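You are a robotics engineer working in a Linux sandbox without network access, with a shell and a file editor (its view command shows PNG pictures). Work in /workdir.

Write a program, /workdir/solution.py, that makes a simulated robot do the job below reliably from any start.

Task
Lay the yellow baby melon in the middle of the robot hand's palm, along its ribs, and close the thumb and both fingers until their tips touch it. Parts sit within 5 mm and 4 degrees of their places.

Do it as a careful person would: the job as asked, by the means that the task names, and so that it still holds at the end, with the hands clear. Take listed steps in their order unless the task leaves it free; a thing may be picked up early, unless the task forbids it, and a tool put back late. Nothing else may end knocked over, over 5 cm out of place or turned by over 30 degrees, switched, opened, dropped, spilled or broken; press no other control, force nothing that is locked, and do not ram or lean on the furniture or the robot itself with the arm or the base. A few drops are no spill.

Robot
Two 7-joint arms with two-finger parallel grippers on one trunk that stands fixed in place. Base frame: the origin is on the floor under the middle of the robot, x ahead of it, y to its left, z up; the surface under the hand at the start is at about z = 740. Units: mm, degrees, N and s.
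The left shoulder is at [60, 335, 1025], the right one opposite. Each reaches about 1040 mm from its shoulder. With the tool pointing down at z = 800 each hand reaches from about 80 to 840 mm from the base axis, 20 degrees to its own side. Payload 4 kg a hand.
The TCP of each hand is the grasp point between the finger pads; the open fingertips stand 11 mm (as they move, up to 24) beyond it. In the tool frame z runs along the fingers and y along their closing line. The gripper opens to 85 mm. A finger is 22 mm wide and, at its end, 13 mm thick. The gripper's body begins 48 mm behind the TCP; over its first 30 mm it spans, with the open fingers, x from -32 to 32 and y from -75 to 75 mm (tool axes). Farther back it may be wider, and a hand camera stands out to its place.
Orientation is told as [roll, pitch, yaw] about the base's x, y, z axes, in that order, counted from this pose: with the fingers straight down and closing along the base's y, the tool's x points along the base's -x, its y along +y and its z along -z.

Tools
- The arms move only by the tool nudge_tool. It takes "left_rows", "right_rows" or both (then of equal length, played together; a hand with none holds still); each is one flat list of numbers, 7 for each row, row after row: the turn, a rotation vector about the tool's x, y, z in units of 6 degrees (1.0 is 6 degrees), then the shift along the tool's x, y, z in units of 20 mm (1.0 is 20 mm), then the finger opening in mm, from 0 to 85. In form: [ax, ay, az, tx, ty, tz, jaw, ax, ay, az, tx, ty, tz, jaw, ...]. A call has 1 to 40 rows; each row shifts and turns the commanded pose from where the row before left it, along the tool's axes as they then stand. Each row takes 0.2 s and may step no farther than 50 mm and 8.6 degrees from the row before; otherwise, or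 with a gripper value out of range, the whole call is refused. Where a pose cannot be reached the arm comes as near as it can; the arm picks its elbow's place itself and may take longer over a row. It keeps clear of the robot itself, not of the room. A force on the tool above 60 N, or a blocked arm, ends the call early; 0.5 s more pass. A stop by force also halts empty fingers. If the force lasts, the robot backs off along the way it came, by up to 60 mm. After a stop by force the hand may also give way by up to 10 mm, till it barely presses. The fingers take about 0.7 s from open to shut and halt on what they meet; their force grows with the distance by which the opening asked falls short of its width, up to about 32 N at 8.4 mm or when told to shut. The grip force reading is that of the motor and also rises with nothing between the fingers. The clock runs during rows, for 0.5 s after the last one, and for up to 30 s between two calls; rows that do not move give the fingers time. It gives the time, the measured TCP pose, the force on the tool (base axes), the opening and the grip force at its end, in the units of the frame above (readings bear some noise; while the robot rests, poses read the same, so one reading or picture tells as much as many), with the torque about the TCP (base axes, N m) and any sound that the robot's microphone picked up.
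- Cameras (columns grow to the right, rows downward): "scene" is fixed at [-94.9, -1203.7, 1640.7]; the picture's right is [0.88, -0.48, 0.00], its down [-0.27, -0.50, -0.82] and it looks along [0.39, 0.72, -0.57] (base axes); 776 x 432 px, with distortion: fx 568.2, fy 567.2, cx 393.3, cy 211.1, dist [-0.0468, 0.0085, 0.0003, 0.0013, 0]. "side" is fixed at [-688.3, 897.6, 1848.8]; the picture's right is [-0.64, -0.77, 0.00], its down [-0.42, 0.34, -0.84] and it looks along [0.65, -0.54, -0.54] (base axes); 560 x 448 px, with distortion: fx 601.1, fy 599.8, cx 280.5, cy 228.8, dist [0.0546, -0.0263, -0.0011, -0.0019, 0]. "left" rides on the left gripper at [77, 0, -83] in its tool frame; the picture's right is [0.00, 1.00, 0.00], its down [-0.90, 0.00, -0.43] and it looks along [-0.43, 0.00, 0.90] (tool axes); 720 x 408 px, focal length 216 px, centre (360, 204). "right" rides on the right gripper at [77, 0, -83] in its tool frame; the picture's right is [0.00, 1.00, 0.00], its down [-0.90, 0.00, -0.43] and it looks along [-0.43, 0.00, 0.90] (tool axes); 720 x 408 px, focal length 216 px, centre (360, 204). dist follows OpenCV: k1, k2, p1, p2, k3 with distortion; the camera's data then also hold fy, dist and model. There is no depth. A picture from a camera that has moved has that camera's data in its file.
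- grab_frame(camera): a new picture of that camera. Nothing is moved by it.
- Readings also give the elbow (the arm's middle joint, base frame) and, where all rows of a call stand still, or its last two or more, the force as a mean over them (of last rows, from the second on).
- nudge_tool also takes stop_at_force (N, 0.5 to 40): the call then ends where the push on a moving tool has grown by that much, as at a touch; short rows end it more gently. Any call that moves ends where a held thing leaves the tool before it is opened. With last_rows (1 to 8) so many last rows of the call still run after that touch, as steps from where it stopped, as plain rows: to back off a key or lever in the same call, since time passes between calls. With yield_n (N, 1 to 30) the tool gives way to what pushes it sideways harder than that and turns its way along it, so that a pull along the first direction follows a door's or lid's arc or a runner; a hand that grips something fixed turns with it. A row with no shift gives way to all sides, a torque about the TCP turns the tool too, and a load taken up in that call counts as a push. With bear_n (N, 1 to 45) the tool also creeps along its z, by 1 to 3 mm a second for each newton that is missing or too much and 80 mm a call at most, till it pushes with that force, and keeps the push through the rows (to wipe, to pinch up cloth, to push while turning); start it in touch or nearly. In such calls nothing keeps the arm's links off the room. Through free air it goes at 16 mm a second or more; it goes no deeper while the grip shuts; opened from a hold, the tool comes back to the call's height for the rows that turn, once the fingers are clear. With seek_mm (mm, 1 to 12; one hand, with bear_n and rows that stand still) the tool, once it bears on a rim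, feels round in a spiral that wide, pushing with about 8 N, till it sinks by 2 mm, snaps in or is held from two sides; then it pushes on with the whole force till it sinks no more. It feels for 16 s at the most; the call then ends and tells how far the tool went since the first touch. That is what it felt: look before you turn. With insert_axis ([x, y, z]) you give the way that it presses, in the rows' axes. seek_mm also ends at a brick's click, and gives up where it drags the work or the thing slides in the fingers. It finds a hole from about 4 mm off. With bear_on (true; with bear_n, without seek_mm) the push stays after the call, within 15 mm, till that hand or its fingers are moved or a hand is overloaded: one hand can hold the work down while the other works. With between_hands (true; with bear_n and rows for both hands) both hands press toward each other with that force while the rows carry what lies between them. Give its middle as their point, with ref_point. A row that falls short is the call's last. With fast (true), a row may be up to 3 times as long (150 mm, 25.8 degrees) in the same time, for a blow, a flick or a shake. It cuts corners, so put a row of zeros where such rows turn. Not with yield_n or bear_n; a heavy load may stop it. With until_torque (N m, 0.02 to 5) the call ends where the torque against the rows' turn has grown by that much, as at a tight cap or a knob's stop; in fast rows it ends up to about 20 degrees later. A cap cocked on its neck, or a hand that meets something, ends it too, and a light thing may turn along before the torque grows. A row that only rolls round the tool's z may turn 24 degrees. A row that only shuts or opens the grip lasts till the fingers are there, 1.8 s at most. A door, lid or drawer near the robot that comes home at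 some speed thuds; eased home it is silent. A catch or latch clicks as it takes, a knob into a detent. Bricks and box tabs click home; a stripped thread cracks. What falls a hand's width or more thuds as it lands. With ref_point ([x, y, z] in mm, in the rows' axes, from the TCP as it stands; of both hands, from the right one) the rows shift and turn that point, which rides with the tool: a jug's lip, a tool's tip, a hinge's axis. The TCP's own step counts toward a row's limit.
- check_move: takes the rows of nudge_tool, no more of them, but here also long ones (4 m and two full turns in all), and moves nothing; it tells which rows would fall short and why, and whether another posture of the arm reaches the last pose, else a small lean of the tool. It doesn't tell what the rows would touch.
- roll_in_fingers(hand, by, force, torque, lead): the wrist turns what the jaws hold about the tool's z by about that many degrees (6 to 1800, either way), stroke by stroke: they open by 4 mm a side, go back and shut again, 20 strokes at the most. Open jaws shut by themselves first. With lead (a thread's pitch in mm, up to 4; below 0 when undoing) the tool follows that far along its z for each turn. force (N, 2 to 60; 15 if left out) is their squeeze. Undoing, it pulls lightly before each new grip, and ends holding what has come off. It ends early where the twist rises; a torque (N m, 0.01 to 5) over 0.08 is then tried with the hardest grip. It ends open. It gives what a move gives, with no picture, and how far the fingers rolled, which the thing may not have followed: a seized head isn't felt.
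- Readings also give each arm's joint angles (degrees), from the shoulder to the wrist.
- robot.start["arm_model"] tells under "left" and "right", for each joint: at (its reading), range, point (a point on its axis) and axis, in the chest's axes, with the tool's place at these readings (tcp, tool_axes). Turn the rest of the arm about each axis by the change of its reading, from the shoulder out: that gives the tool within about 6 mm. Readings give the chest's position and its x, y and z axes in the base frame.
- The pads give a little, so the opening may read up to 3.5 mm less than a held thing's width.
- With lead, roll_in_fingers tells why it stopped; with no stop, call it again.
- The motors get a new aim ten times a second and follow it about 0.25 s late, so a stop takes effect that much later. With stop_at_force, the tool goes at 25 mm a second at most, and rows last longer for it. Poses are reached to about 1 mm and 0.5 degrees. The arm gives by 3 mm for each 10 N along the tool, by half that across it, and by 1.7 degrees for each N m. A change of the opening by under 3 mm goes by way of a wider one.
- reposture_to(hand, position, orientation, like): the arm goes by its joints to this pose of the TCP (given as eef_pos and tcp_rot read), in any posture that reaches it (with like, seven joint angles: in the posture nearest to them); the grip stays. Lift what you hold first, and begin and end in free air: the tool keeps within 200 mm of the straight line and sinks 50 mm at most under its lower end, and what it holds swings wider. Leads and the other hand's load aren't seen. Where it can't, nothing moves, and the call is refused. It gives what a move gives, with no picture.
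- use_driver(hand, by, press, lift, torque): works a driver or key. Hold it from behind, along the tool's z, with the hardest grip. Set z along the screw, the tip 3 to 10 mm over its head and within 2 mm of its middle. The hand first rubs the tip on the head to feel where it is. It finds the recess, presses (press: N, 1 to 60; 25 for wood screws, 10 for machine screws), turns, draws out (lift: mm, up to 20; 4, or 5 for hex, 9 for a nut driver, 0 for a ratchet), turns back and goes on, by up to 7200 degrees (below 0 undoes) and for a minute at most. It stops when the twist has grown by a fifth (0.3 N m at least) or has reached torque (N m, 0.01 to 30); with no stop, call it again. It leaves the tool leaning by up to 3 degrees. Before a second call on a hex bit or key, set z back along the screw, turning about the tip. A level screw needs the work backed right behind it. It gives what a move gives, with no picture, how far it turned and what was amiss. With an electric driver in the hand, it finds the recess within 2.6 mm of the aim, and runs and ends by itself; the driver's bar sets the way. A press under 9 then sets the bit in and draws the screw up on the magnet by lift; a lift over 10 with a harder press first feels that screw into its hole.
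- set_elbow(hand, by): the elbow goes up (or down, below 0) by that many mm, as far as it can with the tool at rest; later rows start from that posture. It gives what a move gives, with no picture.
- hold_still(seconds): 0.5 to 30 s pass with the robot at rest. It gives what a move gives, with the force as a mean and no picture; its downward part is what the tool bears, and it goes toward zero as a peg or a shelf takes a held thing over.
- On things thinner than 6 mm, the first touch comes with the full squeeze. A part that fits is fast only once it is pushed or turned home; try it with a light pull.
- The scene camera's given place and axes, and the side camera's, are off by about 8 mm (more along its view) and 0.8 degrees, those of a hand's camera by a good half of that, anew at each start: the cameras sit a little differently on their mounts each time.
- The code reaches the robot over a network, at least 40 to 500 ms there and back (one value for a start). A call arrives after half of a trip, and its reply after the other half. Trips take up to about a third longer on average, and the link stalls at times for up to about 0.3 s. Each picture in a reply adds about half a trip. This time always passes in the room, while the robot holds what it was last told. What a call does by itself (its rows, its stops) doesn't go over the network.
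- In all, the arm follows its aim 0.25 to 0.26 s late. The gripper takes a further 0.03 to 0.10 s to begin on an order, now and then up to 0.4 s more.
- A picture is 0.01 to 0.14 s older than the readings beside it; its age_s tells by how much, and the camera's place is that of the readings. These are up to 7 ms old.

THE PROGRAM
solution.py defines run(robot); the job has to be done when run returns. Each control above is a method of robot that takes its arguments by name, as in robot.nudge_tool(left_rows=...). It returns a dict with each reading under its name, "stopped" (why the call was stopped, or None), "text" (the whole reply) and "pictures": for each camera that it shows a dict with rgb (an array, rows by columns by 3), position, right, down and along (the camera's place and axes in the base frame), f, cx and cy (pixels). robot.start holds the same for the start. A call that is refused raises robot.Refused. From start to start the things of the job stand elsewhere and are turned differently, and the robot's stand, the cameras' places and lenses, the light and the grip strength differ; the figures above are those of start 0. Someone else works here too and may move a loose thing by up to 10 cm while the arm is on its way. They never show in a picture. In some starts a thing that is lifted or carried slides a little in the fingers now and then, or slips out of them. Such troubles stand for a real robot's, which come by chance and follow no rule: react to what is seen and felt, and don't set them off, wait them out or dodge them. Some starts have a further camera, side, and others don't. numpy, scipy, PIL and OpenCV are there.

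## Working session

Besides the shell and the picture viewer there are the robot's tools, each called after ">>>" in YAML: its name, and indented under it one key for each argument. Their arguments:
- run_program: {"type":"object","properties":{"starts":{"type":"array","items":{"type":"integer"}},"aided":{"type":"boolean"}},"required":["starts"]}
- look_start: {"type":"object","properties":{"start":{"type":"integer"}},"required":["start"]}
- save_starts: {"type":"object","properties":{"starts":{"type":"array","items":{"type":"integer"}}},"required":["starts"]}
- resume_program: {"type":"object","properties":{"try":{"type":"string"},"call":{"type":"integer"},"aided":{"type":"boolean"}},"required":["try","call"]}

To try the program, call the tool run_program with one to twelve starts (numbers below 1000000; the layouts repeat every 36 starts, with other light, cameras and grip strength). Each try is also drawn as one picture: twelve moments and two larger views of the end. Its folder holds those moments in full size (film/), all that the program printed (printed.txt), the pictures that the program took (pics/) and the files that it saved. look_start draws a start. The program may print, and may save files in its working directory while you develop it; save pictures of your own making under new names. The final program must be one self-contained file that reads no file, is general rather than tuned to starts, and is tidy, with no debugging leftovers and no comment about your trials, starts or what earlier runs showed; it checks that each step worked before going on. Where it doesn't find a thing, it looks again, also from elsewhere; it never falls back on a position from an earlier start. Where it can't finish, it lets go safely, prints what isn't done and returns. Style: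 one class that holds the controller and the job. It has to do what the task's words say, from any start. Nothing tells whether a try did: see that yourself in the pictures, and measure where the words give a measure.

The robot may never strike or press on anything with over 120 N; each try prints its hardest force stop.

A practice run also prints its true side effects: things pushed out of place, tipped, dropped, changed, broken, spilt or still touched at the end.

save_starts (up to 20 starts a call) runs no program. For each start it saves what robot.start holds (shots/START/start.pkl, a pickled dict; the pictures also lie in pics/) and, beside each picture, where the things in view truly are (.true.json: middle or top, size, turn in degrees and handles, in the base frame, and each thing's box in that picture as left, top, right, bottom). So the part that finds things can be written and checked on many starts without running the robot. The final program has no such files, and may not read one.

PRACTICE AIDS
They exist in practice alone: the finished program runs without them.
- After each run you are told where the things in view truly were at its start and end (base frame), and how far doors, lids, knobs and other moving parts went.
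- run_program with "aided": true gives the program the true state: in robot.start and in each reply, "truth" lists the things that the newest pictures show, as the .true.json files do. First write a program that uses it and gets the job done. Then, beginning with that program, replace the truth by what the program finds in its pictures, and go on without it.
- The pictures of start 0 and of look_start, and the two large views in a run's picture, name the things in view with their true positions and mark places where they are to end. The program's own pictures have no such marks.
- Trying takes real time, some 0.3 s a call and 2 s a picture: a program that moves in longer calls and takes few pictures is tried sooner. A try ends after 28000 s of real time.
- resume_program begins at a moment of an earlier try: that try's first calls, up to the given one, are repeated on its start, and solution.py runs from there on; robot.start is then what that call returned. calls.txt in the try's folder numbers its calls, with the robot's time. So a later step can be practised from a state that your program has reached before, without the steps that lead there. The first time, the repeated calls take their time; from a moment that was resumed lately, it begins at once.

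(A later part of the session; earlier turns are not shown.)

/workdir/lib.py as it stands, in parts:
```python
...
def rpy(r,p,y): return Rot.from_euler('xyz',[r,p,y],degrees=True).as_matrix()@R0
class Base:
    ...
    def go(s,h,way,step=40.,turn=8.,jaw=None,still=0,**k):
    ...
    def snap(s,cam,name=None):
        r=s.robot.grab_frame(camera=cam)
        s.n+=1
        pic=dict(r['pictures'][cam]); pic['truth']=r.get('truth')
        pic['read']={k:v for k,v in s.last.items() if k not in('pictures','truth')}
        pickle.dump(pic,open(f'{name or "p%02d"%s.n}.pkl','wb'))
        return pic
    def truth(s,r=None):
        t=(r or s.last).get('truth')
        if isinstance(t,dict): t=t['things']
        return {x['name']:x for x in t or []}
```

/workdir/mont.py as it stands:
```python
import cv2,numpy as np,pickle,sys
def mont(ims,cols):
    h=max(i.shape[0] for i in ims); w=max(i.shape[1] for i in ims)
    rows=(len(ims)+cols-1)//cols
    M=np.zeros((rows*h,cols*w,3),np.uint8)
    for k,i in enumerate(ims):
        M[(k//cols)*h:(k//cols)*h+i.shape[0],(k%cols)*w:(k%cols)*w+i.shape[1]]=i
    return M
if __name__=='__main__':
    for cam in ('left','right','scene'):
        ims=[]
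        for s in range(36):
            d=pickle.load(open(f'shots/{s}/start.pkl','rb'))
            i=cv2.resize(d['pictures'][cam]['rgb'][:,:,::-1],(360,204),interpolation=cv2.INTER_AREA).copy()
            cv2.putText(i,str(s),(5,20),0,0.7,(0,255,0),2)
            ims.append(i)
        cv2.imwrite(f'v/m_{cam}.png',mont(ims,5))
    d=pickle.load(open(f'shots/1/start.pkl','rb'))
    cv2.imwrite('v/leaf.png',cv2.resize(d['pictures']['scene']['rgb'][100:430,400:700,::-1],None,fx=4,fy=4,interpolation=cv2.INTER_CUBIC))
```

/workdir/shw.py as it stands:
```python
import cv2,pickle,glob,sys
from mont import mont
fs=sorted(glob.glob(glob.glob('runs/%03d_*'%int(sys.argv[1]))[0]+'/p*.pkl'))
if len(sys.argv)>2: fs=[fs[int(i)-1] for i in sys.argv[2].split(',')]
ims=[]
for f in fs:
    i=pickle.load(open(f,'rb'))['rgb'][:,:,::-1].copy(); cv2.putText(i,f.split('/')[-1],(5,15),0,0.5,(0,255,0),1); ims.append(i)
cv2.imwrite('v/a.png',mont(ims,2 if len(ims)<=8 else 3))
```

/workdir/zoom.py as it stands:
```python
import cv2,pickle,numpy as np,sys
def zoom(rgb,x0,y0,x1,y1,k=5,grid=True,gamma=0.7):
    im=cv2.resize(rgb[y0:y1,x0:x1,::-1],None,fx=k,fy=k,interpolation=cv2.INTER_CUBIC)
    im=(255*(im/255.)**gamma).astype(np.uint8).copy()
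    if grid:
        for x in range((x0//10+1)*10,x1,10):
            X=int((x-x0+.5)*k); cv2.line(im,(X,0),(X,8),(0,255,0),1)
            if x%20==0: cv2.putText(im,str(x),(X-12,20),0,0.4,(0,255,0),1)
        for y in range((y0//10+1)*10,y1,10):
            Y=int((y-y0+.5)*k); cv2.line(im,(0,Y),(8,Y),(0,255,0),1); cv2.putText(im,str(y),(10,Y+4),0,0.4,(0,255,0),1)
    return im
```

View /workdir/v/a.png

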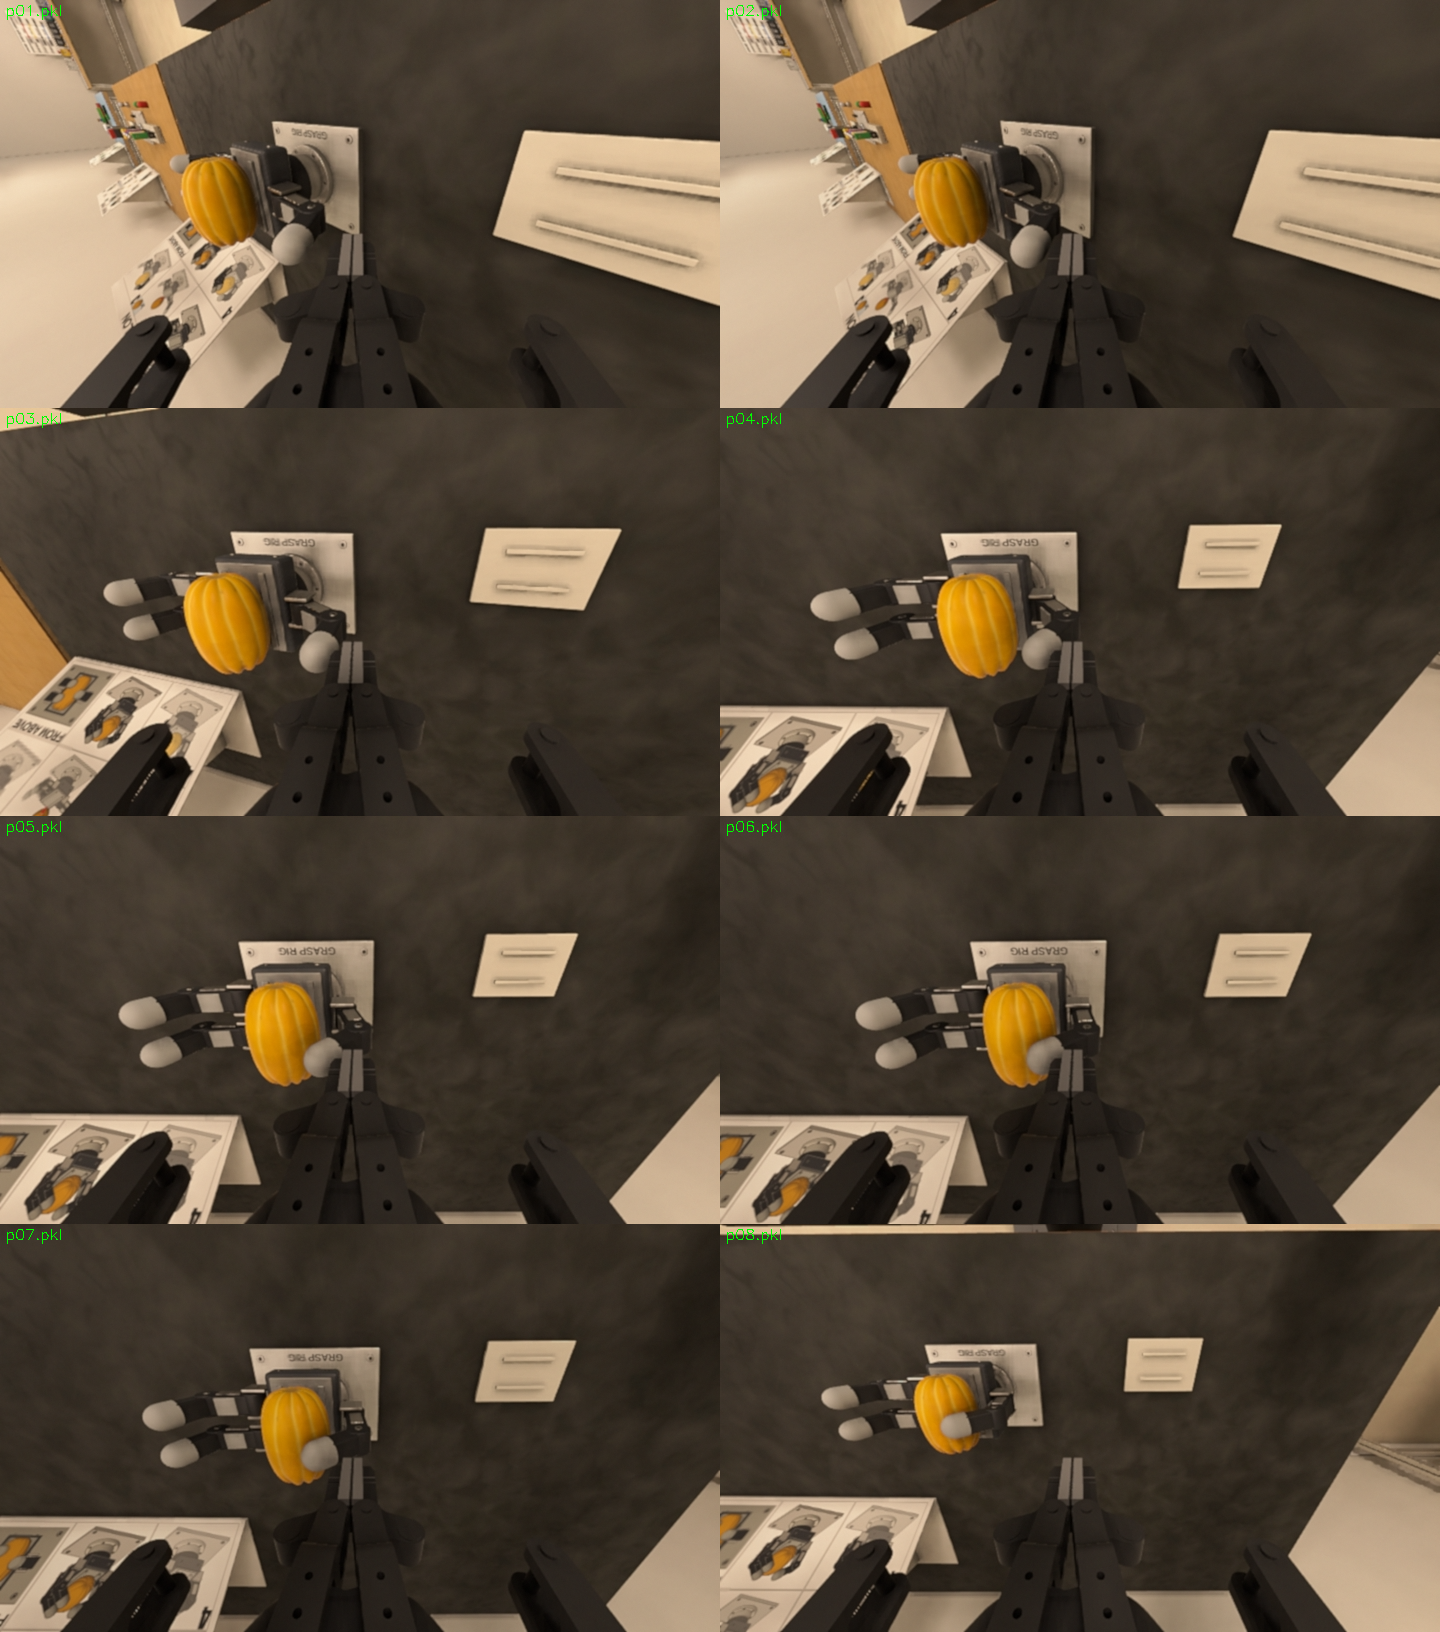

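```bash
cd /workdir; cat >> lib.py <<'E'
def push_pose(C,side,x,q,gap=0.):
    # contact on the back of the distal link
    a=np.radians(q); lean=max(0,40-q*40/45.)
    d=np.array([np.cos(a+np.radians(60)),np.sin(a+np.radians(60))]); n=np.array([d[1],-d[0]])
    tip=np.array([46,76])+41*np.array([np.cos(a),np.sin(a)])+38*d
    c=tip-4*d+(12+gap)*n
    l=np.radians(lean); up=np.array([np.sin(l),np.cos(l)]); out=np.array([np.cos(l),-np.sin(l)])
    t=c+24*up+13*out
    return C+[x,side*t[0],t[1]], rpy(-side*lean,0,0)
E
cat lib.py > solution.py; cat >> solution.py <<'E'
def run(robot):
    b=Base(robot); b.jaw['left']=0
    C=np.array([370,-120,740.])
    def rep(q):
        T=b.truth(); print('   ',q,[T[k]['now'] for k in ('robot thumb','robot front finger','robot back finger') if k in T],T['baby melon']['centre'],T['baby melon']['yaw'],T['baby melon']['tilt'])
    for h,side,x in (('left',1,0),('right',-1,-17.5),('right',-1,17.5)):
        p,R=push_pose(C,side,x,0,12)
        r=b.go(h,[(C+[x,side*190,190],R),(p,R)],step=20,jaw=0); b.snap(h); print(r[h+'_elbow'],r[h+'_joint angles'])
        b.go(h,[push_pose(C,side,x,q) for q in range(0,79,3)],step=10,turn=8,still=3); rep(78)
        for q in np.arange(80,100,1.5):
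            r=b.go(h,[push_pose(C,side,x,q)],step=2,turn=2,still=5); rep(q)
            if np.linalg.norm(r[h+'_contact_force'])>14: break
        b.snap(h)
        b.go(h,[push_pose(C,side,x,q,15)],step=3,still=4); rep(q)
        b.go(h,[(C+[0,side*200,230],rpy(0,0,0))],still=3); b.snap(h)
    b.go('left',[(C+[0,300,300],rpy(0,0,0))])
    b.go(h,[(C+[30,0,230],rpy(0,25,0))],jaw=85); b.snap(h)
    b.go(h,[(C+[-60,0,170],rpy(0,-30,0))],jaw=85); b.snap(h)
E
```

```text
(no output)
```

>>> resume_program:
  try: "006_start0"
  call: 21
  aided: true

```text
start 0: the program ran to its end; ended at 146 s after 56 calls; force stops 0; side effects: none; picture: runs/008_start0/film.png
truly, at the start (base frame, mm): baby melon middle [455.0, 258.0, 767.0], turned -44.0 degrees; robot back finger middle [387.0, -200.0, 826.0], turned to -0.0 degrees (shut 0.0, open 96.0); robot thumb middle [370.0, -40.0, 826.0], turned to -0.0 degrees (shut 0.0, open 96.0); robot front finger middle [352.0, -200.0, 826.0], turned to -0.0 degrees (shut 0.0, open 96.0); melon rest middle [340.0, 130.0, 744.0], turned -90.0 degrees
truly, at the end (base frame, mm): baby melon middle [372.0, -118.0, 851.0], turned 0.0 degrees; robot front finger middle [352.0, -160.0, 851.0], turned to 82.2 degrees (shut 0.0, open 96.0); robot thumb middle [370.0, -78.0, 851.0], turned to 79.6 degrees (shut 0.0, open 96.0); robot back finger middle [387.0, -161.0, 851.0], turned to 81.3 degrees (shut 0.0, open 96.0); melon rest middle [340.0, 130.0, 744.0], turned -90.0 degrees
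truly, parts that move: robot back finger turns from 0 (shut) to 96 (open) degrees: -0 at the start, -0 to 81.4 on the way, 81.3 at the end; robot thumb turns from 0 (shut) to 96 (open) degrees: -0 at the start, -0 to 82 on the way, 79.6 at the end; robot front finger turns from 0 (shut) to 96 (open) degrees: -0 at the start, -0 to 82.8 on the way, 82.2 at the end
, 0.0, 0.0] open 0.0 25.7 stop None []
    81.5 [79.7, 82.6, 75.3] [372.0, -119.0, 851.0] -3.0 3
right t 119.9 err [-0.3  1.2  1.8] [0.2 0.  0.1] p [ 387.2 -162.9  912.5] F [-0.8, -0.2, 3.6] T [-0.02, 0.05, -0.02] open 0.0 25.9 stop None []
    83.0 [79.7, 82.6, 76.9] [372.0, -119.0, 851.0] -3.0 3
right t 121.8 err [-0.1  1.1  1.8] [0.2 0.  0.1] p [ 387.4 -161.1  912.1] F [-0.3, 0.2, 3.3] T [0.03, 0.02, -0.01] open 0.0 25.9 stop None []
    84.5 [79.7, 82.6, 78.4] [372.0, -119.0, 851.0] -3.0 3
right t 123.8 err [-0.1  1.1  1.8] [0.2 0.  0.1] p [ 387.4 -159.3  911.7] F [-1.1, 0.5, 2.9] T [0.04, -0.02, 0.01] open 0.0 25.9 stop None []
    86.0 [79.7, 82.6, 79.7] [372.0, -119.0, 851.0] -3.0 3
right t 125.7 err [-0.1  0.2  2.1] [-0.   0.1  0.1] p [ 387.4 -158.4  911.4] F [-0.9, -2.6, 3.2] T [0.01, 0.05, 0.01] open 0.0 26.0 stop None []
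    87.5 [79.7, 82.6, 80.5] [372.0, -119.0, 851.0] -2.0 3
right t 127.7 err [-0.1 -1.2  2.4] [-0.1  0.1  0. ] p [ 387.4 -158.   911.2] F [-1.8, -3.2, 6.0] T [-0.06, 0.01, -0.01] open 0.0 25.7 stop None []
    89.0 [79.7, 82.6, 80.7] [372.0, -119.0, 851.0] -2.0 2
right t 129.6 err [ 0.  -2.5  2.6] [-0.2  0.  -0.1] p [ 387.5 -157.5  910.8] F [-1.3, -5.9, 7.5] T [-0.04, 0.03, 0.0] open 0.0 25.9 stop None []
    90.5 [79.6, 82.5, 80.9] [372.0, -118.0, 851.0] -2.0 2
right t 131.6 err [ 0.  -3.8  3.1] [-0.4  0.  -0.2] p [ 387.5 -157.   910.6] F [-0.4, -7.0, 7.3] T [-0.11, 0.0, -0.02] open 0.0 26.1 stop None []
    92.0 [79.6, 82.5, 81.1] [372.0, -118.0, 851.0] -1.0 2
right t 133.5 err [ 0.  -4.9  3.4] [-0.6  0.  -0.2] p [ 387.5 -156.3  910.2] F [-0.8, -11.9, 12.3] T [-0.14, 0.03, 0.03] open 0.0 25.5 stop None []
    93.5 [79.6, 82.3, 81.4] [372.0, -118.0, 851.0] -1.0 1
right t 136.4 err [-0.4  0.4 -0.5] [0.  0.1 0. ] p [ 387.1 -157.7  919.8] F [-0.3, -0.5, -0.6] T [0.0, 0.01, 0.01] open 0.0 26.4 stop None []
    93.5 [79.6, 82.2, 81.3] [372.0, -118.0, 851.0] 0.0 1
right t 138.8 err [-0.2  1.6  1.2] [0.  0.1 0. ] p [ 369.8 -318.4  971.2] F [0.5, -0.4, -0.2] T [-0.01, 0.0, -0.03] open 0.0 26.0 stop None []
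left t 140.7 err [1.3 0.7 1.2] [-0.1 -0.2 -0.4] p [ 371.3  180.7 1041.2] F [0.3, -0.9, -0.1] T [0.0, -0.02, -0.03] open 0.0 26.0 stop None []
right t 142.8 err [-2.2  2.  -1.9] [-0.36  0.1  -0.03] p [ 397.8 -118.   968.1] F [-0.4, 0.4, -0.6] T [-0.02, 0.01, 0.0] open 85.1 0.1 stop None []
right t 145.7 err [ 0.6 -1.1 -1.1] [ 0.17  0.1  -0.2 ] p [ 310.6 -121.1  908.9] F [0.2, 0.3, 0.0] T [-0.01, 0.02, -0.05] open 85.1 0.0 stop None []
```

```bash
cd /workdir; cat runs/008_start0/printed.txt | sed 's/\] \[[^]]*\] p/] p/; s/ T .*//' | awk '/^(left|right)/{printf "%s",$0;next}{print}' | cut -c1-220;  python3 shw.py 8
```

```text
left t 34.1 err [ 0.   0.8 -0.7] p [370.   31.  842.8] F [1.1, 0.3, -0.5][358.8, 460.2, 1294.8] [-22.1, 50.9, -59.5, 127.6, 43.1, 6.5, 119.0]
left t 41.5 err [ 0.1 -0.2 -1.4] p [370.1 -69.9 910.4] F [0.5, -0.6, 0.1]    78 [74.8, -0.0, -0.0] [371.0, -120.0, 851.0] 0.0 1
left t 43.6 err [ 0.2 -0.3 -1.5] p [370.2 -72.5 909.9] F [1.0, -0.7, 1.6]    80.0 [76.7, -0.0, -0.0] [371.0, -120.0, 851.0] 0.0 1
left t 45.5 err [ 0.7  0.3 -1.2] p [370.7 -73.8 909.9] F [-0.5, 0.3, -0.3]    81.5 [77.7, -0.0, -0.0] [371.0, -120.0, 851.0] 0.0 1
left t 47.5 err [ 0.6 -0.1 -1.1] p [370.6 -76.  909.6] F [-0.6, 0.4, 0.1]    83.0 [79.7, -0.0, -0.0] [371.0, -120.0, 851.0] 0.0 1
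left t 49.5 err [ 0.6  0.2 -1. ] p [370.6 -77.6 909.3] F [-0.2, 0.0, 1.4]    84.5 [80.6, -0.0, -0.0] [371.0, -120.0, 851.0] 0.0 1
left t 51.4 err [ 0.6  1.1 -0.9] p [370.6 -78.5 909. ] F [-0.6, 3.2, 3.0]    86.0 [80.8, -0.0, -0.0] [371.0, -120.0, 851.0] 0.0 1
left t 53.3 err [ 0.6  2.6 -0.4] p [370.6 -78.8 908.9] F [0.8, 3.8, 4.4]    87.5 [81.0, -0.0, -0.0] [371.0, -120.0, 851.0] 0.0 1
left t 55.3 err [ 0.6  3.6 -0.4] p [370.6 -79.6 908.4] F [-0.8, 7.0, 4.3]    89.0 [81.4, -0.0, -0.0] [371.0, -121.0, 851.0] 0.0 1
left t 57.3 err [0.7 4.7 0.2] p [370.7 -80.3 908.4] F [-2.2, 10.5, 6.8]    90.5 [81.8, -0.0, -0.0] [370.0, -122.0, 851.0] 0.0 1
left t 59.2 err [0.8 6.  0.7] p [370.8 -80.8 908.2] F [-2.9, 13.5, 8.2]    92.0 [82.0, -0.0, -0.0] [370.0, -122.0, 851.0] 0.0 1
left t 62.4 err [-0.1 -0.  -0.9] p [369.9 -79.8 919.9] F [0.6, 0.8, -0.5]    92.0 [81.8, -0.0, -0.0] [370.0, -122.0, 851.0] 0.0 2
left t 64.8 err [ 0.9 -0.4  0.3] p [370.9  79.6 970.3] F [-0.3, 1.0, 0.5]right t 68.5 err [-0.8  0.4  0.7] p [ 351.7 -269.8  844.2] F [0.1, -0.4, -0.3][169.6, -692.6, 1205.8] [-71.6, 65.8, -77.5, 127.9, 37.7, 39.9, 154.1
right t 75.8 err [0.2 0.3 0.9] p [ 352.7 -170.   912.7] F [0.3, -0.8, 2.3]    78 [81.8, 72.2, -0.0] [370.0, -122.0, 851.0] 0.0 2
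right t 78.0 err [ 0.  -0.   0.7] p [ 352.5 -167.8  912.1] F [1.0, -1.0, 1.7]    80.0 [81.8, 74.1, -0.0] [370.0, -122.0, 851.0] 0.0 2
right t 79.9 err [-0.4  0.1  0.4] p [ 352.1 -165.8  911.5] F [-1.0, 0.1, 3.0]    81.5 [81.8, 75.6, -0.0] [370.0, -122.0, 851.0] 0.0 2
right t 81.9 err [-0.2  0.5  0.4] p [ 352.3 -163.6  911.1] F [-0.2, -0.5, 2.0]    83.0 [81.8, 77.5, -0.0] [370.0, -122.0, 851.0] 0.0 2
right t 83.8 err [0.4 0.3 0.1] p [ 352.9 -161.9  910.4] F [-1.7, -0.7, 1.4]    84.5 [81.8, 79.1, -0.0] [370.0, -122.0, 851.0] 0.0 2
right t 85.8 err [ 0.5 -0.3  0.3] p [ 353.  -160.7  910.2] F [0.1, -2.9, 2.3]    86.0 [81.7, 80.0, -0.0] [371.0, -122.0, 851.0] 0.0 2
right t 87.8 err [ 0.6 -1.6  0.7] p [ 353.1 -160.2  910. ] F [-0.6, -3.6, 3.1]    87.5 [81.6, 80.2, -0.0] [371.0, -121.0, 851.0] 0.0 1
right t 89.8 err [ 0.4 -2.3  0.6] p [ 352.9 -159.1  909.4] F [-0.5, -5.4, 4.8]    89.0 [81.3, 80.7, -0.0] [371.0, -121.0, 851.0] -1.0 1
right t 91.8 err [ 0.6 -3.4  1. ] p [ 353.1 -158.4  909.2] F [-0.8, -7.3, 6.3]    90.5 [80.9, 81.3, -0.0] [371.0, -120.0, 851.0] -1.0 1
right t 93.7 err [ 0.7 -4.4  1.3] p [ 353.2 -157.6  908.8] F [0.1, -8.6, 6.0]    92.0 [80.2, 82.1, -0.0] [372.0, -119.0, 851.0] -2.0 2
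right t 95.7 err [ 0.4 -5.1  1.9] p [ 352.9 -156.5  908.7] F [-1.5, -11.3, 7.1]    93.5 [79.9, 82.6, -0.0] [372.0, -119.0, 851.0] -2.0 3
right t 97.6 err [ 0.3 -6.5  2.4] p [ 352.8 -156.2  908.5] F [0.6, -12.6, 9.9]    95.0 [79.7, 82.8, -0.0] [372.0, -118.0, 851.0] -2.0 3
right t 100.8 err [-0.5 -0.3 -0.7] p [ 352.  -156.3  919. ] F [-0.2, -0.8, -0.3]    95.0 [79.7, 82.6, -0.0] [372.0, -119.0, 851.0] -3.0 3
right t 103.1 err [ 0.4  1.3 -1.8] p [ 370.4 -318.7  968.2] F [1.1, -0.6, 0.3]right t 106.5 err [-0.1 -0.5  0.1] p [ 387.4 -270.7  843.6] F [0.2, 0.5, 0.2][194.9, -693.6, 1193.5] [-68.0, 67.2, -77.3, 122.0, 37.5, 42.6, 1
right t 113.8 err [-0.3  1.5  1.8] p [ 387.2 -168.8  913.6] F [0.3, 0.1, 3.7]    78 [79.7, 82.6, 72.1] [372.0, -119.0, 851.0] -3.0 3
right t 116.0 err [-0.1  1.   1.8] p [ 387.4 -166.8  913.2] F [0.1, 0.4, 3.9]    80.0 [79.7, 82.6, 73.8] [372.0, -119.0, 851.0] -3.0 3
right t 117.9 err [-0.4  1.2  1.9] p [ 387.1 -164.7  913. ] F [0.5, -0.3, 4.1]    81.5 [79.7, 82.6, 75.3] [372.0, -119.0, 851.0] -3.0 3
right t 119.9 err [-0.3  1.2  1.8] p [ 387.2 -162.9  912.5] F [-0.8, -0.2, 3.6]    83.0 [79.7, 82.6, 76.9] [372.0, -119.0, 851.0] -3.0 3
right t 121.8 err [-0.1  1.1  1.8] p [ 387.4 -161.1  912.1] F [-0.3, 0.2, 3.3]    84.5 [79.7, 82.6, 78.4] [372.0, -119.0, 851.0] -3.0 3
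right t 123.8 err [-0.1  1.1  1.8] p [ 387.4 -159.3  911.7] F [-1.1, 0.5, 2.9]    86.0 [79.7, 82.6, 79.7] [372.0, -119.0, 851.0] -3.0 3
right t 125.7 err [-0.1  0.2  2.1] p [ 387.4 -158.4  911.4] F [-0.9, -2.6, 3.2]    87.5 [79.7, 82.6, 80.5] [372.0, -119.0, 851.0] -2.0 3
right t 127.7 err [-0.1 -1.2  2.4] p [ 387.4 -158.   911.2] F [-1.8, -3.2, 6.0]    89.0 [79.7, 82.6, 80.7] [372.0, -119.0, 851.0] -2.0 2
right t 129.6 err [ 0.  -2.5  2.6] p [ 387.5 -157.5  910.8] F [-1.3, -5.9, 7.5]    90.5 [79.6, 82.5, 80.9] [372.0, -118.0, 851.0] -2.0 2
right t 131.6 err [ 0.  -3.8  3.1] p [ 387.5 -157.   910.6] F [-0.4, -7.0, 7.3]    92.0 [79.6, 82.5, 81.1] [372.0, -118.0, 851.0] -1.0 2
right t 133.5 err [ 0.  -4.9  3.4] p [ 387.5 -156.3  910.2] F [-0.8, -11.9, 12.3]    93.5 [79.6, 82.3, 81.4] [372.0, -118.0, 851.0] -1.0 1
right t 136.4 err [-0.4  0.4 -0.5] p [ 387.1 -157.7  919.8] F [-0.3, -0.5, -0.6]    93.5 [79.6, 82.2, 81.3] [372.0, -118.0, 851.0] 0.0 1
right t 138.8 err [-0.2  1.6  1.2] p [ 369.8 -318.4  971.2] F [0.5, -0.4, -0.2]left t 140.7 err [1.3 0.7 1.2] p [ 371.3  180.7 1041.2] F [0.3, -0.9, -0.1]right t 142.8 err [-2.2  2.  -1.9] p [ 397.8 -118.   968.1] F [-0.
```

View /workdir/v/a.png

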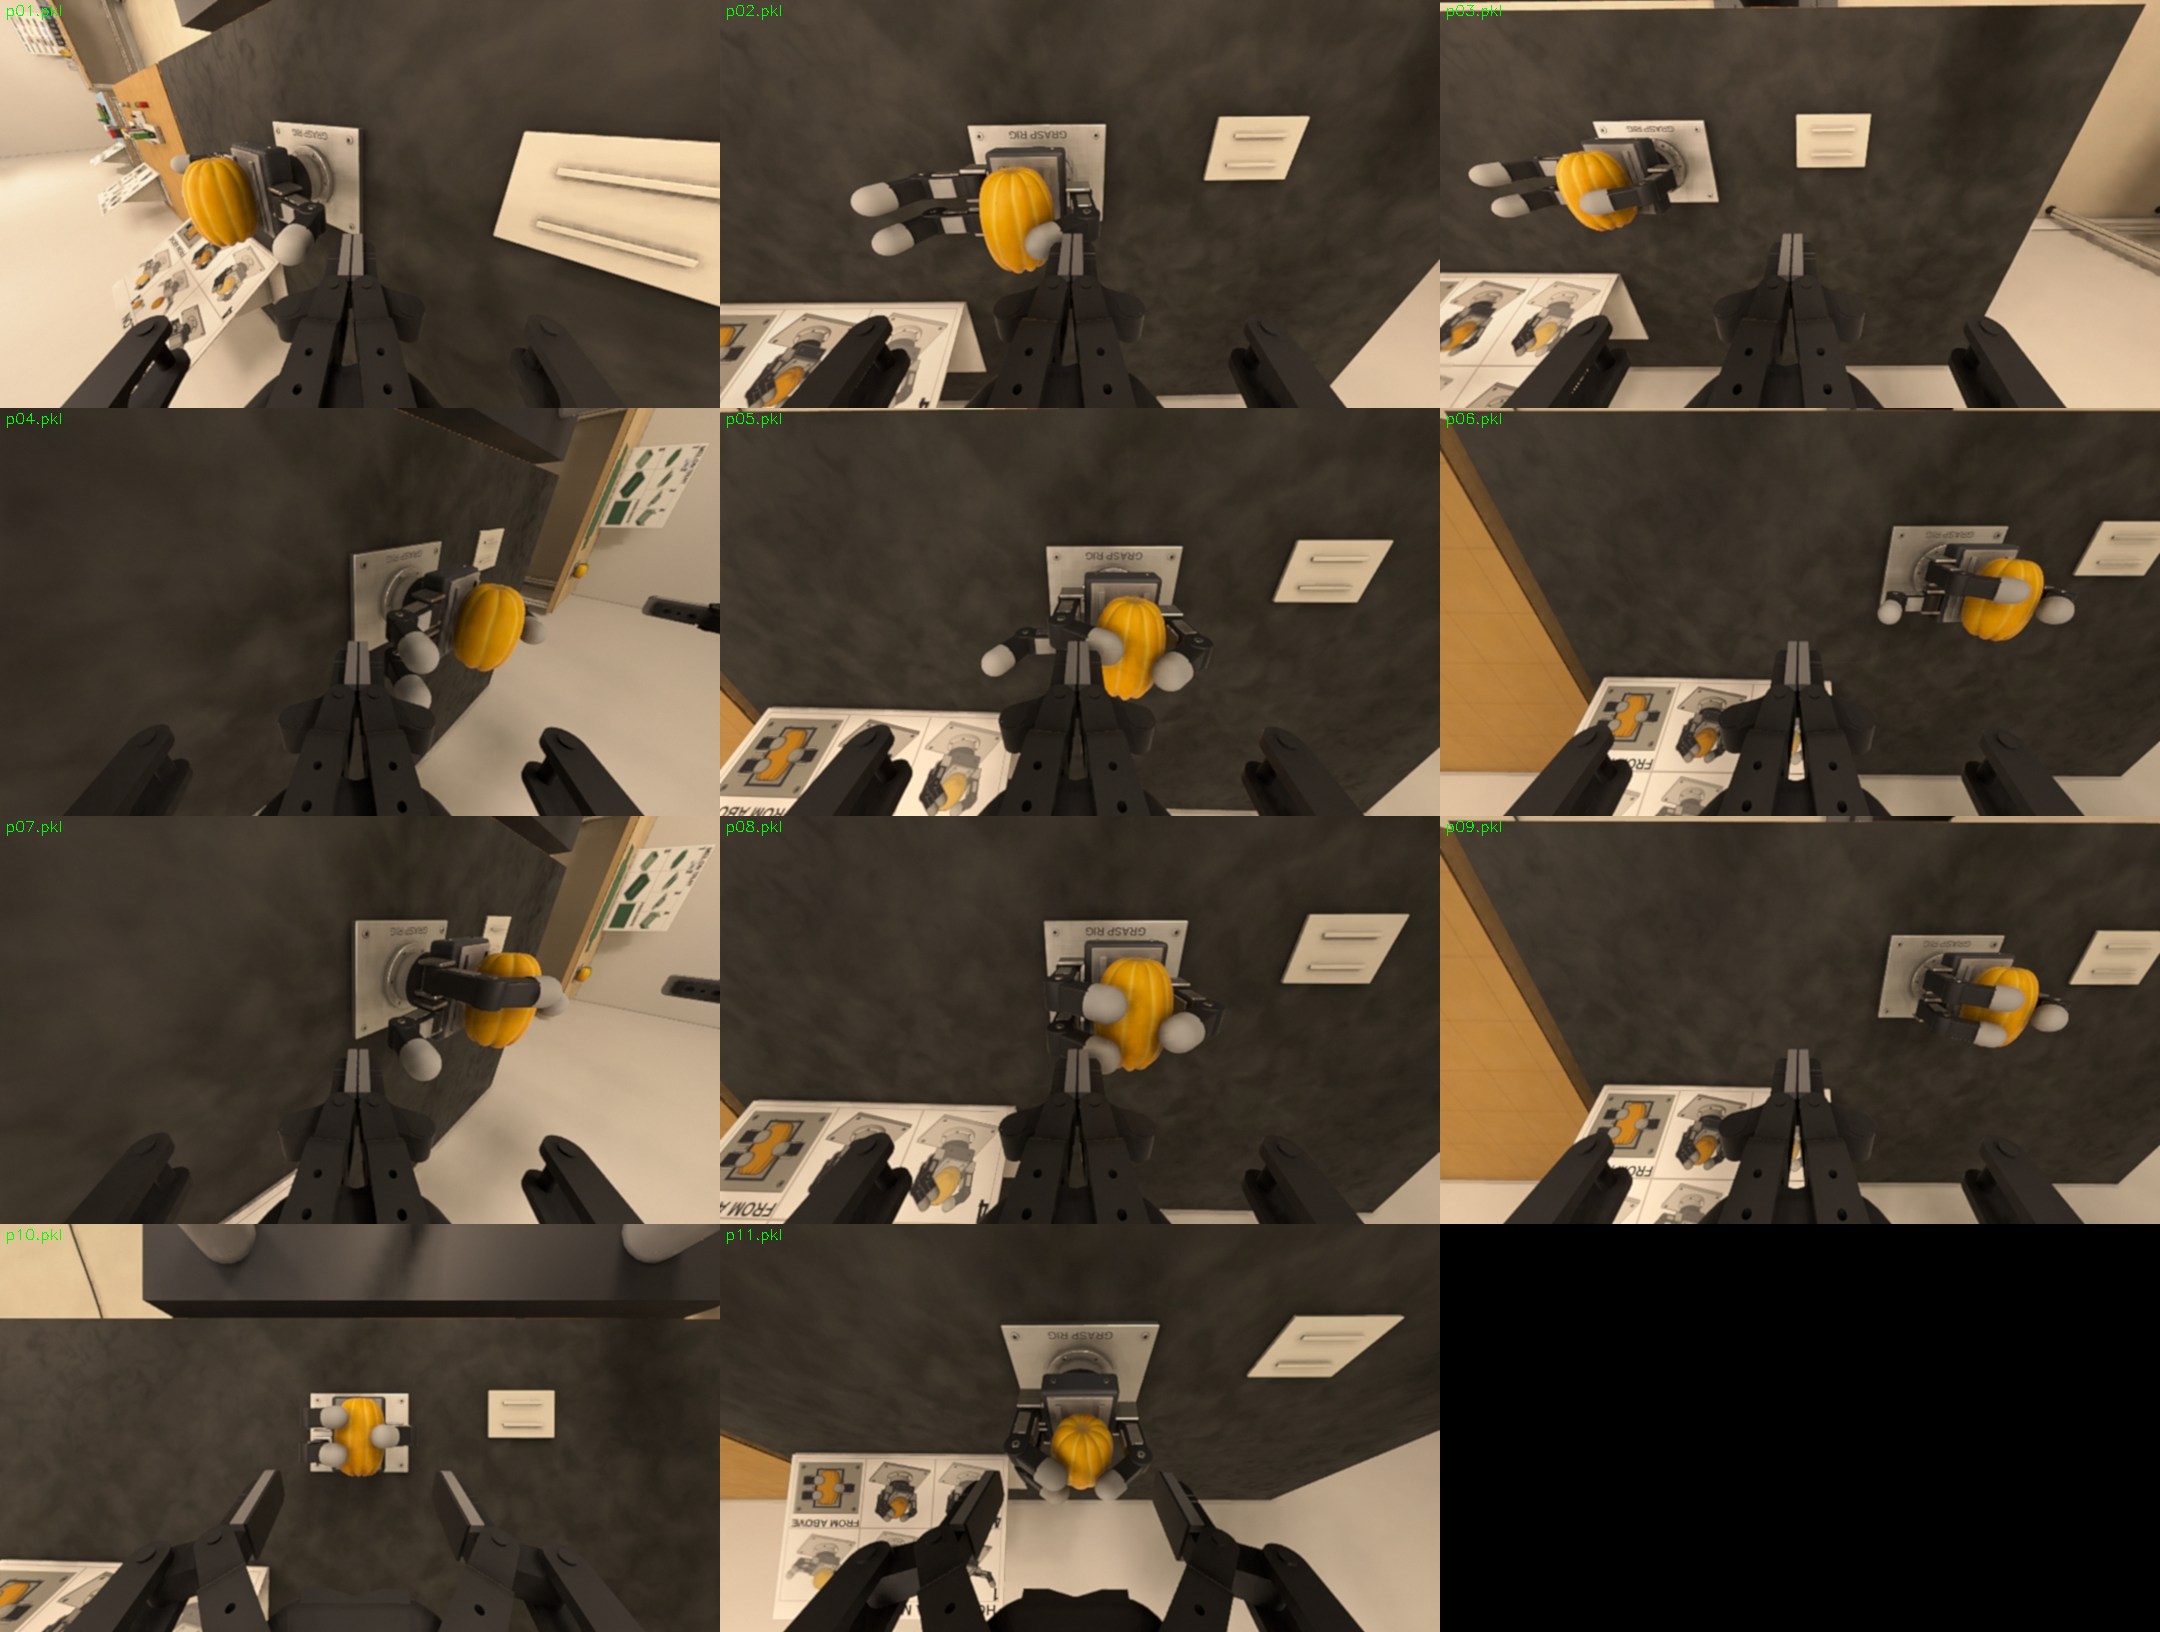

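```bash
cd /workdir; python3 - <<'E'
import pickle,numpy as np
from lib import rpy
for s in range(0,36,3):
    d=pickle.load(open(f'shots/{s}/start.pkl','rb'))
    o=[]
    for h in ('left','right'):
        p=d['pictures'][h]; R=rpy(*d[h+'_tcp_rot'])
        o+=[p['f'],p['cx'],p['cy'],p['rgb'].shape,'dist' in p,(R.T@(p['position']-d[h+'_eef_pos'])).round(1),(R.T@p['along']).round(2)]
    print(s,*o)
E
cat > per.py <<'E'
import numpy as np, cv2
from scipy.optimize import least_squares
from scipy.spatial.transform import Rotation
from scipy.ndimage import map_coordinates

def turn(axis, degrees):
    return Rotation.from_euler(axis, degrees, degrees=True).as_matrix()
def mkview(pic, hand, tcp, R, opening=85.):
    return dict(hand=hand, rgb=pic['rgb'].astype(np.float32), origin=np.array(pic['position'],float),
        axes=np.array([pic['right'],pic['down'],pic['along']],float).T, f=pic['f'], centre=np.array([pic['cx'],pic['cy']])-0.5,
        tcp=np.array(tcp,float), R=R, opening=opening)
def camera(view, mount):
    return view['origin']+view['axes']@mount[3:], view['axes']@Rotation.from_rotvec(mount[:3],degrees=True).as_matrix()
def project(view, mount, pts):
    o,A=camera(view,mount)
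    q=(pts-o)@A
    return view['f']*q[...,:2]/np.maximum(q[...,2:],1.)+view['centre']
def limit_row(view):
    return project(view,np.zeros(6),view['tcp']+view['R']@[12,0,28 if view['opening']<60 else 16])[1]
def sample(img,uv):
    return map_coordinates(img,[uv[...,1],uv[...,0]],order=1,mode='nearest')
def inside(view,uv):
    h,w=view['rgb'].shape[:2]
    return (uv[...,0]>1)&(uv[...,0]<w-2)&(uv[...,1]>1)&(uv[...,1]<limit_row(view))
DIGITS={'thumb':(0.,1),'front finger':(-17.5,-1),'back finger':(17.5,-1)}
def rig_template():
    b=[(x,y,83) for x in (-32,0,32) for y in (-19,0,19)]+[(x,y,9) for x in (-50,50) for y in (-64,64)]
    d=[(x,y,0) for x in (-78,78) for y in (-60,0,60)]+[(x,y,0) for x in(-50,50) for y in (-95,95)]
    for x,s in DIGITS.values():
        b+=[(x,s*71,86),(x,s*105,112),(x,s*105,112)]
        d+=[(x,s*48,86),(x,s*90,93),(x,s*130,110)]
    d+=[(-23,105,110),(23,105,110),(-41,-105,110),(41,-105,110)]
    return np.array(b+d,float), np.r_[np.ones(len(b)),-np.ones(len(d))]
def search(views,mounts,template,xs,ys,yaws,z,blur):
    pts,sign=template
    grid=np.stack(np.meshgrid(xs,ys,[z],indexing='ij'),-1).reshape(-1,1,3)
    imgs=[]
    for v in views:
        g=v['rgb'][...,2]
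        dark=np.median(g[:int(limit_row(v)),g.shape[1]//4:-g.shape[1]//4])
        imgs.append(cv2.GaussianBlur(np.clip(np.log((g+5)/(dark+5))/0.35-1.2,-1,1),(0,0),blur))
    w=sign/np.where(sign>0,(sign>0).sum(),(sign<0).sum())/2
    best=(-1,None)
    for yaw in yaws:
        P=grid+pts@turn('z',yaw).T
        sc=0
        for v,img in zip(views,imgs):
            uv=project(v,mounts[v['hand']],P)
            ok=inside(v,uv); ij=np.rint(uv*ok[...,None]).astype(int)
            sc=sc+(img[ij[...,1],ij[...,0]]*ok)@w/len(views)
        k=sc.argmax()
        if sc[k]>best[0]: best=(sc[k],np.r_[grid[k,0],yaw])
    return best
E
cat > t1.py <<'E'
import pickle,json,glob,time
from per import *
from lib import rpy
def truth(s):
    th={}
    for f in glob.glob(f'shots/{s}/pics/*.true.json'):
        for t in json.load(open(f))['things']: th[t['name']]=t
    return th
def startviews(s):
    d=pickle.load(open(f'shots/{s}/start.pkl','rb'))
    return [mkview(d['pictures'][h],h,d[h+'_eef_pos'],rpy(*d[h+'_tcp_rot'])) for h in ('left','right')]
M={'left':np.zeros(6),'right':np.zeros(6)}
if __name__=='__main__':
  for s in range(36):
    V=startviews(s); C=np.array(truth(s)['robot thumb']['pivot'])-[0,46,76]
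    t=time.time()
    sc,p=search(V,M,rig_template(),np.arange(203,750,10.),np.arange(-453,450,10.),np.arange(-177,180,10.),740,2)
    print(s,round(sc,2),p-np.r_[C,0],round(time.time()-t,1))
E
python3 t1.py
```

```text
0 216.1 360.0 204.0 (408, 720, 3) False [ 77.2  -1.1 -83. ] [-0.43  0.    0.9 ] 216.1 360.0 204.0 (408, 720, 3) False [ 77.4   0.4 -82.8] [-0.43  0.    0.9 ]
3 216.1 360.0 204.0 (408, 720, 3) False [ 75.9  -0.2 -82.8] [-0.43  0.    0.9 ] 216.1 360.0 204.0 (408, 720, 3) False [ 77.3  -0.4 -83. ] [-0.43  0.    0.9 ]
6 216.1 360.0 204.0 (408, 720, 3) False [ 75.7  -0.5 -82.8] [-0.43  0.    0.9 ] 216.1 360.0 204.0 (408, 720, 3) False [ 77.1  -0.2 -82.6] [-0.43 -0.    0.9 ]
9 216.1 360.0 204.0 (408, 720, 3) False [ 75.9  -0.2 -82.6] [-0.43  0.    0.9 ] 216.1 360.0 204.0 (408, 720, 3) False [ 77.3  -0.2 -82.8] [-0.43  0.    0.9 ]
12 216.1 360.0 204.0 (408, 720, 3) False [ 75.7  -0.1 -82.7] [-0.43  0.    0.9 ] 216.1 360.0 204.0 (408, 720, 3) False [ 76.9  -0.2 -82.7] [-0.43 -0.    0.9 ]
15 216.1 360.0 204.0 (408, 720, 3) False [ 78.    0.7 -83. ] [-0.43 -0.    0.9 ] 216.1 360.0 204.0 (408, 720, 3) False [ 76.6   0.4 -82.7] [-0.43 -0.    0.9 ]
18 216.1 360.0 204.0 (408, 720, 3) False [ 77.9  -0.7 -82.9] [-0.43  0.    0.9 ] 216.1 360.0 204.0 (408, 720, 3) False [ 77.    0.5 -82.9] [-0.43  0.    0.9 ]
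21 216.1 360.0 204.0 (408, 720, 3) False [ 77.    1.2 -83. ] [-0.43 -0.    0.9 ] 216.1 360.0 204.0 (408, 720, 3) False [ 76.3   0.1 -82.8] [-0.43 -0.    0.9 ]
24 216.1 360.0 204.0 (408, 720, 3) False [ 75.3   0.4 -82.7] [-0.43 -0.    0.9 ] 216.1 360.0 204.0 (408, 720, 3) False [ 77.   -0.4 -82.9] [-0.43 -0.    0.9 ]
27 216.1 360.0 204.0 (408, 720, 3) False [ 77.8  -1.3 -83. ] [-0.43  0.    0.9 ] 216.1 360.0 204.0 (408, 720, 3) False [ 77.5   0.5 -82.6] [-0.43  0.    0.9 ]
30 216.1 360.0 204.0 (408, 720, 3) False [ 77.6   1.  -82.7] [-0.43 -0.    0.9 ] 216.1 360.0 204.0 (408, 720, 3) False [ 76.4   0.3 -82.9] [-0.43 -0.    0.9 ]
33 216.1 360.0 204.0 (408, 720, 3) False [ 78.1  -0.8 -82.8] [-0.43 -0.    0.9 ] 216.1 360.0 204.0 (408, 720, 3) False [ 77.1   0.5 -82.7] [-0.43 -0.    0.9 ]
0 0.8 [ 3. -3.  0.  3.] 3.9
1 0.55 [-7.  7.  0.  3.] 3.8
2 0.68 [-7. -3.  0.  3.] 3.5
3 0.66 [-7.  7.  0.  3.] 3.2
4 0.68 [ 3. -3.  0.  3.] 3.4
5 0.67 [ 3. -3.  0.  3.] 3.3
6 0.6 [-7. -3.  0.  3.] 3.6
7 0.65 [ 3. -3.  0.  3.] 3.4
8 0.62 [-7. -3.  0.  3.] 3.5
9 0.76 [-7. -3.  0.  3.] 3.4
10 0.74 [-7.  7.  0.  3.] 3.2
11 0.79 [ 3. -3.  0.  3.] 3.2
12 0.79 [-7. -3.  0.  3.] 3.1
13 0.65 [3. 7. 0. 3.] 3.4
14 0.66 [-7. -3.  0.  3.] 3.4
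15 0.68 [ 3. -3.  0.  3.] 3.5
16 0.65 [-7. -3.  0.  3.] 3.4
17 0.75 [-7. -3.  0.  3.] 3.9
18 0.61 [-7.  7.  0.  3.] 4.0
19 0.53 [3. 7. 0. 3.] 4.1
20 0.65 [ 3. -3.  0.  3.] 3.6
21 0.73 [ 3. -3.  0.  3.] 3.7
22 0.58 [-7. -3.  0.  3.] 3.6
23 0.68 [ 3. -3.  0.  3.] 3.5
24 0.75 [ 3. -3.  0.  3.] 3.8
25 0.43 [-7.  7.  0.  3.] 3.5
26 0.73 [-7. -3.  0.  3.] 3.4
27 0.7 [ 3. -3.  0.  3.] 3.6
28 0.65 [-7.  7.  0.  3.] 3.6
29 0.59 [-7. -3.  0.  3.] 3.6
30 0.69 [3. 7. 0. 3.] 3.5
31 0.61 [ 3. -3.  0.  3.] 3.5
32 0.78 [ 3. -3.  0.  3.] 3.4
33 0.45 [-7.  7.  0.  3.] 3.5
34 0.62 [-7. -3.  0.  3.] 3.5
35 0.78 [-7. -3.  0.  3.] 3.7
```

```bash
cd /workdir; cat >> per.py <<'E'

def rig_edges():
    out=[]
    for hx,hy,z in ((41.5,27.,83.),(60.,74.,9.)):
        for s in (-1,1):
            out+=[(s*hx,y,z,s,0,0) for y in np.linspace(-hy+4,hy-4,16)]
            out+=[(x,s*hy,z,0,s,0) for x in np.linspace(-hx+4,hx-4,16)]
    out=np.array(out); return out[:,:3],out[:,3:]
def digit_joints(name,angle):
    x,s=DIGITS[name]; a=np.radians(angle)
    pivot=np.array([x,s*46.,76.])
    knuckle=pivot+41*np.array([0,s*np.cos(a),np.sin(a)])
    tip=knuckle+38*np.array([0,s*np.cos(a+np.pi/3),np.sin(a+np.pi/3)])
    return pivot,knuckle,tip
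def box_distance(p,lo,hi):
    d=np.maximum(np.array(lo)-p,p-np.array(hi))
    return np.linalg.norm(np.maximum(d,0),axis=-1)+np.minimum(d.max(-1),0)
def rod_distance(p,a,b,r):
    t=np.clip((p-a)@(b-a)/((b-a)@(b-a)),0,1)
    return np.linalg.norm(p-a-t[...,None]*(b-a),axis=-1)-r
def rig_distance(p,angles=None):
    d=[box_distance(p,(-60,-74,0),(60,74,9)),box_distance(p,(-44,-31,55),(44,31,83)),box_distance(p,(-38,-38,0),(38,38,55))]
    for n,(x,s) in DIGITS.items():
        a,b,c=digit_joints(n,0)
        d+=[box_distance(p,(x-14,s*46-14,64),(x+14,s*46+14,87)),rod_distance(p,a,b,14),rod_distance(p,b,c,13)]
    return np.min(d,0)
def to_world(rig,p): return rig[:3]+p@turn('z',rig[3]).T
def to_rig(rig,p): return (p-rig[:3])@turn('z',rig[3])
def find_edges(view,mount,rig,reach):
    P,N=rig_edges()
    o=to_rig(rig,camera(view,mount)[0])
    ray=o-P; ray/=np.linalg.norm(ray,axis=1)[:,None]
    steps=np.arange(10,160,5.)
    seen=rig_distance(P[:,None]+ray[:,None]*steps[:,None]).min(1)>2
    uv=project(view,mount,to_world(rig,P))
    T=project(view,mount,to_world(rig,P+np.cross(N,[0,0,1])))-uv
    n=T[:,::-1]*[1,-1]; n/=np.linalg.norm(n,axis=1)[:,None]
    n*=np.sign(np.sum(n*(project(view,mount,to_world(rig,P+N))-uv),1))[:,None]
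    t=np.arange(-reach-1,reach+1.01,.25)
    g=cv2.GaussianBlur(view['rgb'].min(2),(0,0),0.7)
    prof=sample(g,uv[:,None]+t[:,None]*n[:,None])
    fall=prof[:,:-8]-prof[:,8:]; t=t[4:-4]
    k=fall.argmax(1); i=np.arange(len(k))
    ok=seen&inside(view,uv)&(k>0)&(k<len(t)-1)&(fall[i,k]>0.2*prof[i,k])&(fall[i,k]>6)
    kk=np.clip(k,1,len(t)-2)
    a,b,c=fall[i,kk-1],fall[i,kk],fall[i,kk+1]
    sub=0.25*0.5*(a-c)/np.minimum(a-2*b+c,-1e-6)
    hit=uv+(t[k]+sub)[:,None]*n
    return P[ok],hit[ok],n[ok],(seen&inside(view,uv)).sum()
def fit_rig(views,mount,rig,verbose=False):
    x=np.r_[rig,mount,0,0]
    for reach,scale in ((5,1.5),(3,.7),(2,.3),(2,.3)):
        E=[find_edges(v,x[4:10],x[:4],reach) for v in views]
        def res(x):
            return np.concatenate([np.sum((project(v,x[4:10],to_world(x[:4],P))-h)*n,1)+np.where(P[:,2]>50,x[10],x[11]) for v,(P,h,n,_) in zip(views,E)]+[x[4:7]/.5,x[7:10]/4,[(x[2]-740)/10],x[10:]/.5])
        s=least_squares(res,x,loss='soft_l1',f_scale=scale); x=s.x
    r=s.fun[:-9]
    if verbose: return x,E,r
    return x,(np.abs(r)<0.7).sum()/sum(e[3] for e in E),np.sqrt(np.median(r**2))
E
cat > t2.py <<'E'
import pickle,glob,time
from per import *
from lib import rpy
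from zoom import zoom
from mont import mont
np.set_printoptions(suppress=True,precision=2,linewidth=200)
def load(f,h):
    p=pickle.load(open(f,'rb')); r=p['read']
    v=mkview(p,h,r[h+'_eef_pos'],rpy(*r[h+'_tcp_rot']),r[h+'_opening']); v['truth']={t['name']:t for t in p['truth'] or []}
    return v
if __name__=='__main__':
    V=[load(f,'right') for f in sorted(glob.glob('runs/004_start0/p*.pkl'))]
    for v in V: print(v['R'].T@(v['origin']-v['tcp']), Rotation.from_matrix(v['R'].T@v['axes']).as_rotvec(degrees=True))
    for idx in (range(10),[1,5,8],[1,3,5,8],[0,1,2,3]):
        t=time.time(); print(list(idx),*fit_rig([V[i] for i in idx],np.zeros(6),np.array([372,-118,740,1.])),time.time()-t)
    x,E,r=fit_rig(V,np.zeros(6),np.array([372,-118,740,1.]),True)
    ims=[];o=0
    for v,(P,h,n,_) in zip(V,E):
        rr=r[o:o+len(P)];o+=len(P)
        im=zoom(v['rgb'].astype(np.uint8),270,70,450,260,3,False)
        for q,e in zip(h,rr): cv2.circle(im,tuple(int(a) for a in (q-[270,70]+.5)*3),2,(0,255,0) if abs(e)<.4 else (0,0,255) if e>0 else (255,0,0),-1)
        ims.append(im)
    cv2.imwrite('v/a.png',mont(ims,4))
E
python3 t2.py
```

```text
[ 77.    -0.18 -83.2 ] [-20.02 -19.79  88.36]
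[ 76.55   0.3  -81.81] [-19.9  -19.92  88.34]
[ 77.45   0.22 -83.27] [-19.93 -19.84  88.36]
[ 77.53  -0.05 -83.32] [-19.91 -19.79  88.35]
[ 77.51   0.59 -83.19] [-20.06 -19.9   88.42]
[ 77.     0.96 -82.67] [-19.92 -20.05  88.43]
[ 77.47   0.76 -82.91] [-19.98 -20.07  88.6 ]
[ 77.2   -0.61 -82.7 ] [-20.08 -19.76  88.3 ]
[ 76.87  -0.76 -82.92] [-19.95 -19.68  88.24]
[ 77.13  -0.7  -82.68] [-20.03 -19.87  88.21]
[0, 1, 2, 3, 4, 5, 6, 7, 8, 9] [ 369.11 -119.74  739.37    0.05    0.4    -0.25   -0.21    1.6    -1.57   -1.03    0.2     0.1 ] 0.910414333706607 0.2623725687830316 1.8989620208740234
[1, 5, 8] [ 369.21 -119.8   740.65    0.61    0.24   -0.03   -0.68    0.67   -1.58   -0.26   -0.     -0.2 ] 1.0 0.16998843454945445 0.5625288486480713
[1, 3, 5, 8] [ 369.14 -119.81  740.41    0.4     0.34   -0.08   -0.5     0.88   -1.23    0.12   -0.07   -0.25] 1.0 0.1857692224119091 0.7487804889678955
[0, 1, 2, 3] [ 369.4  -120.93  739.85    0.14    0.43   -0.07   -0.32   -0.17   -0.73   -3.5     0.4     0.54] 0.9686609686609686 0.1813865942948592 0.8347241878509521
```

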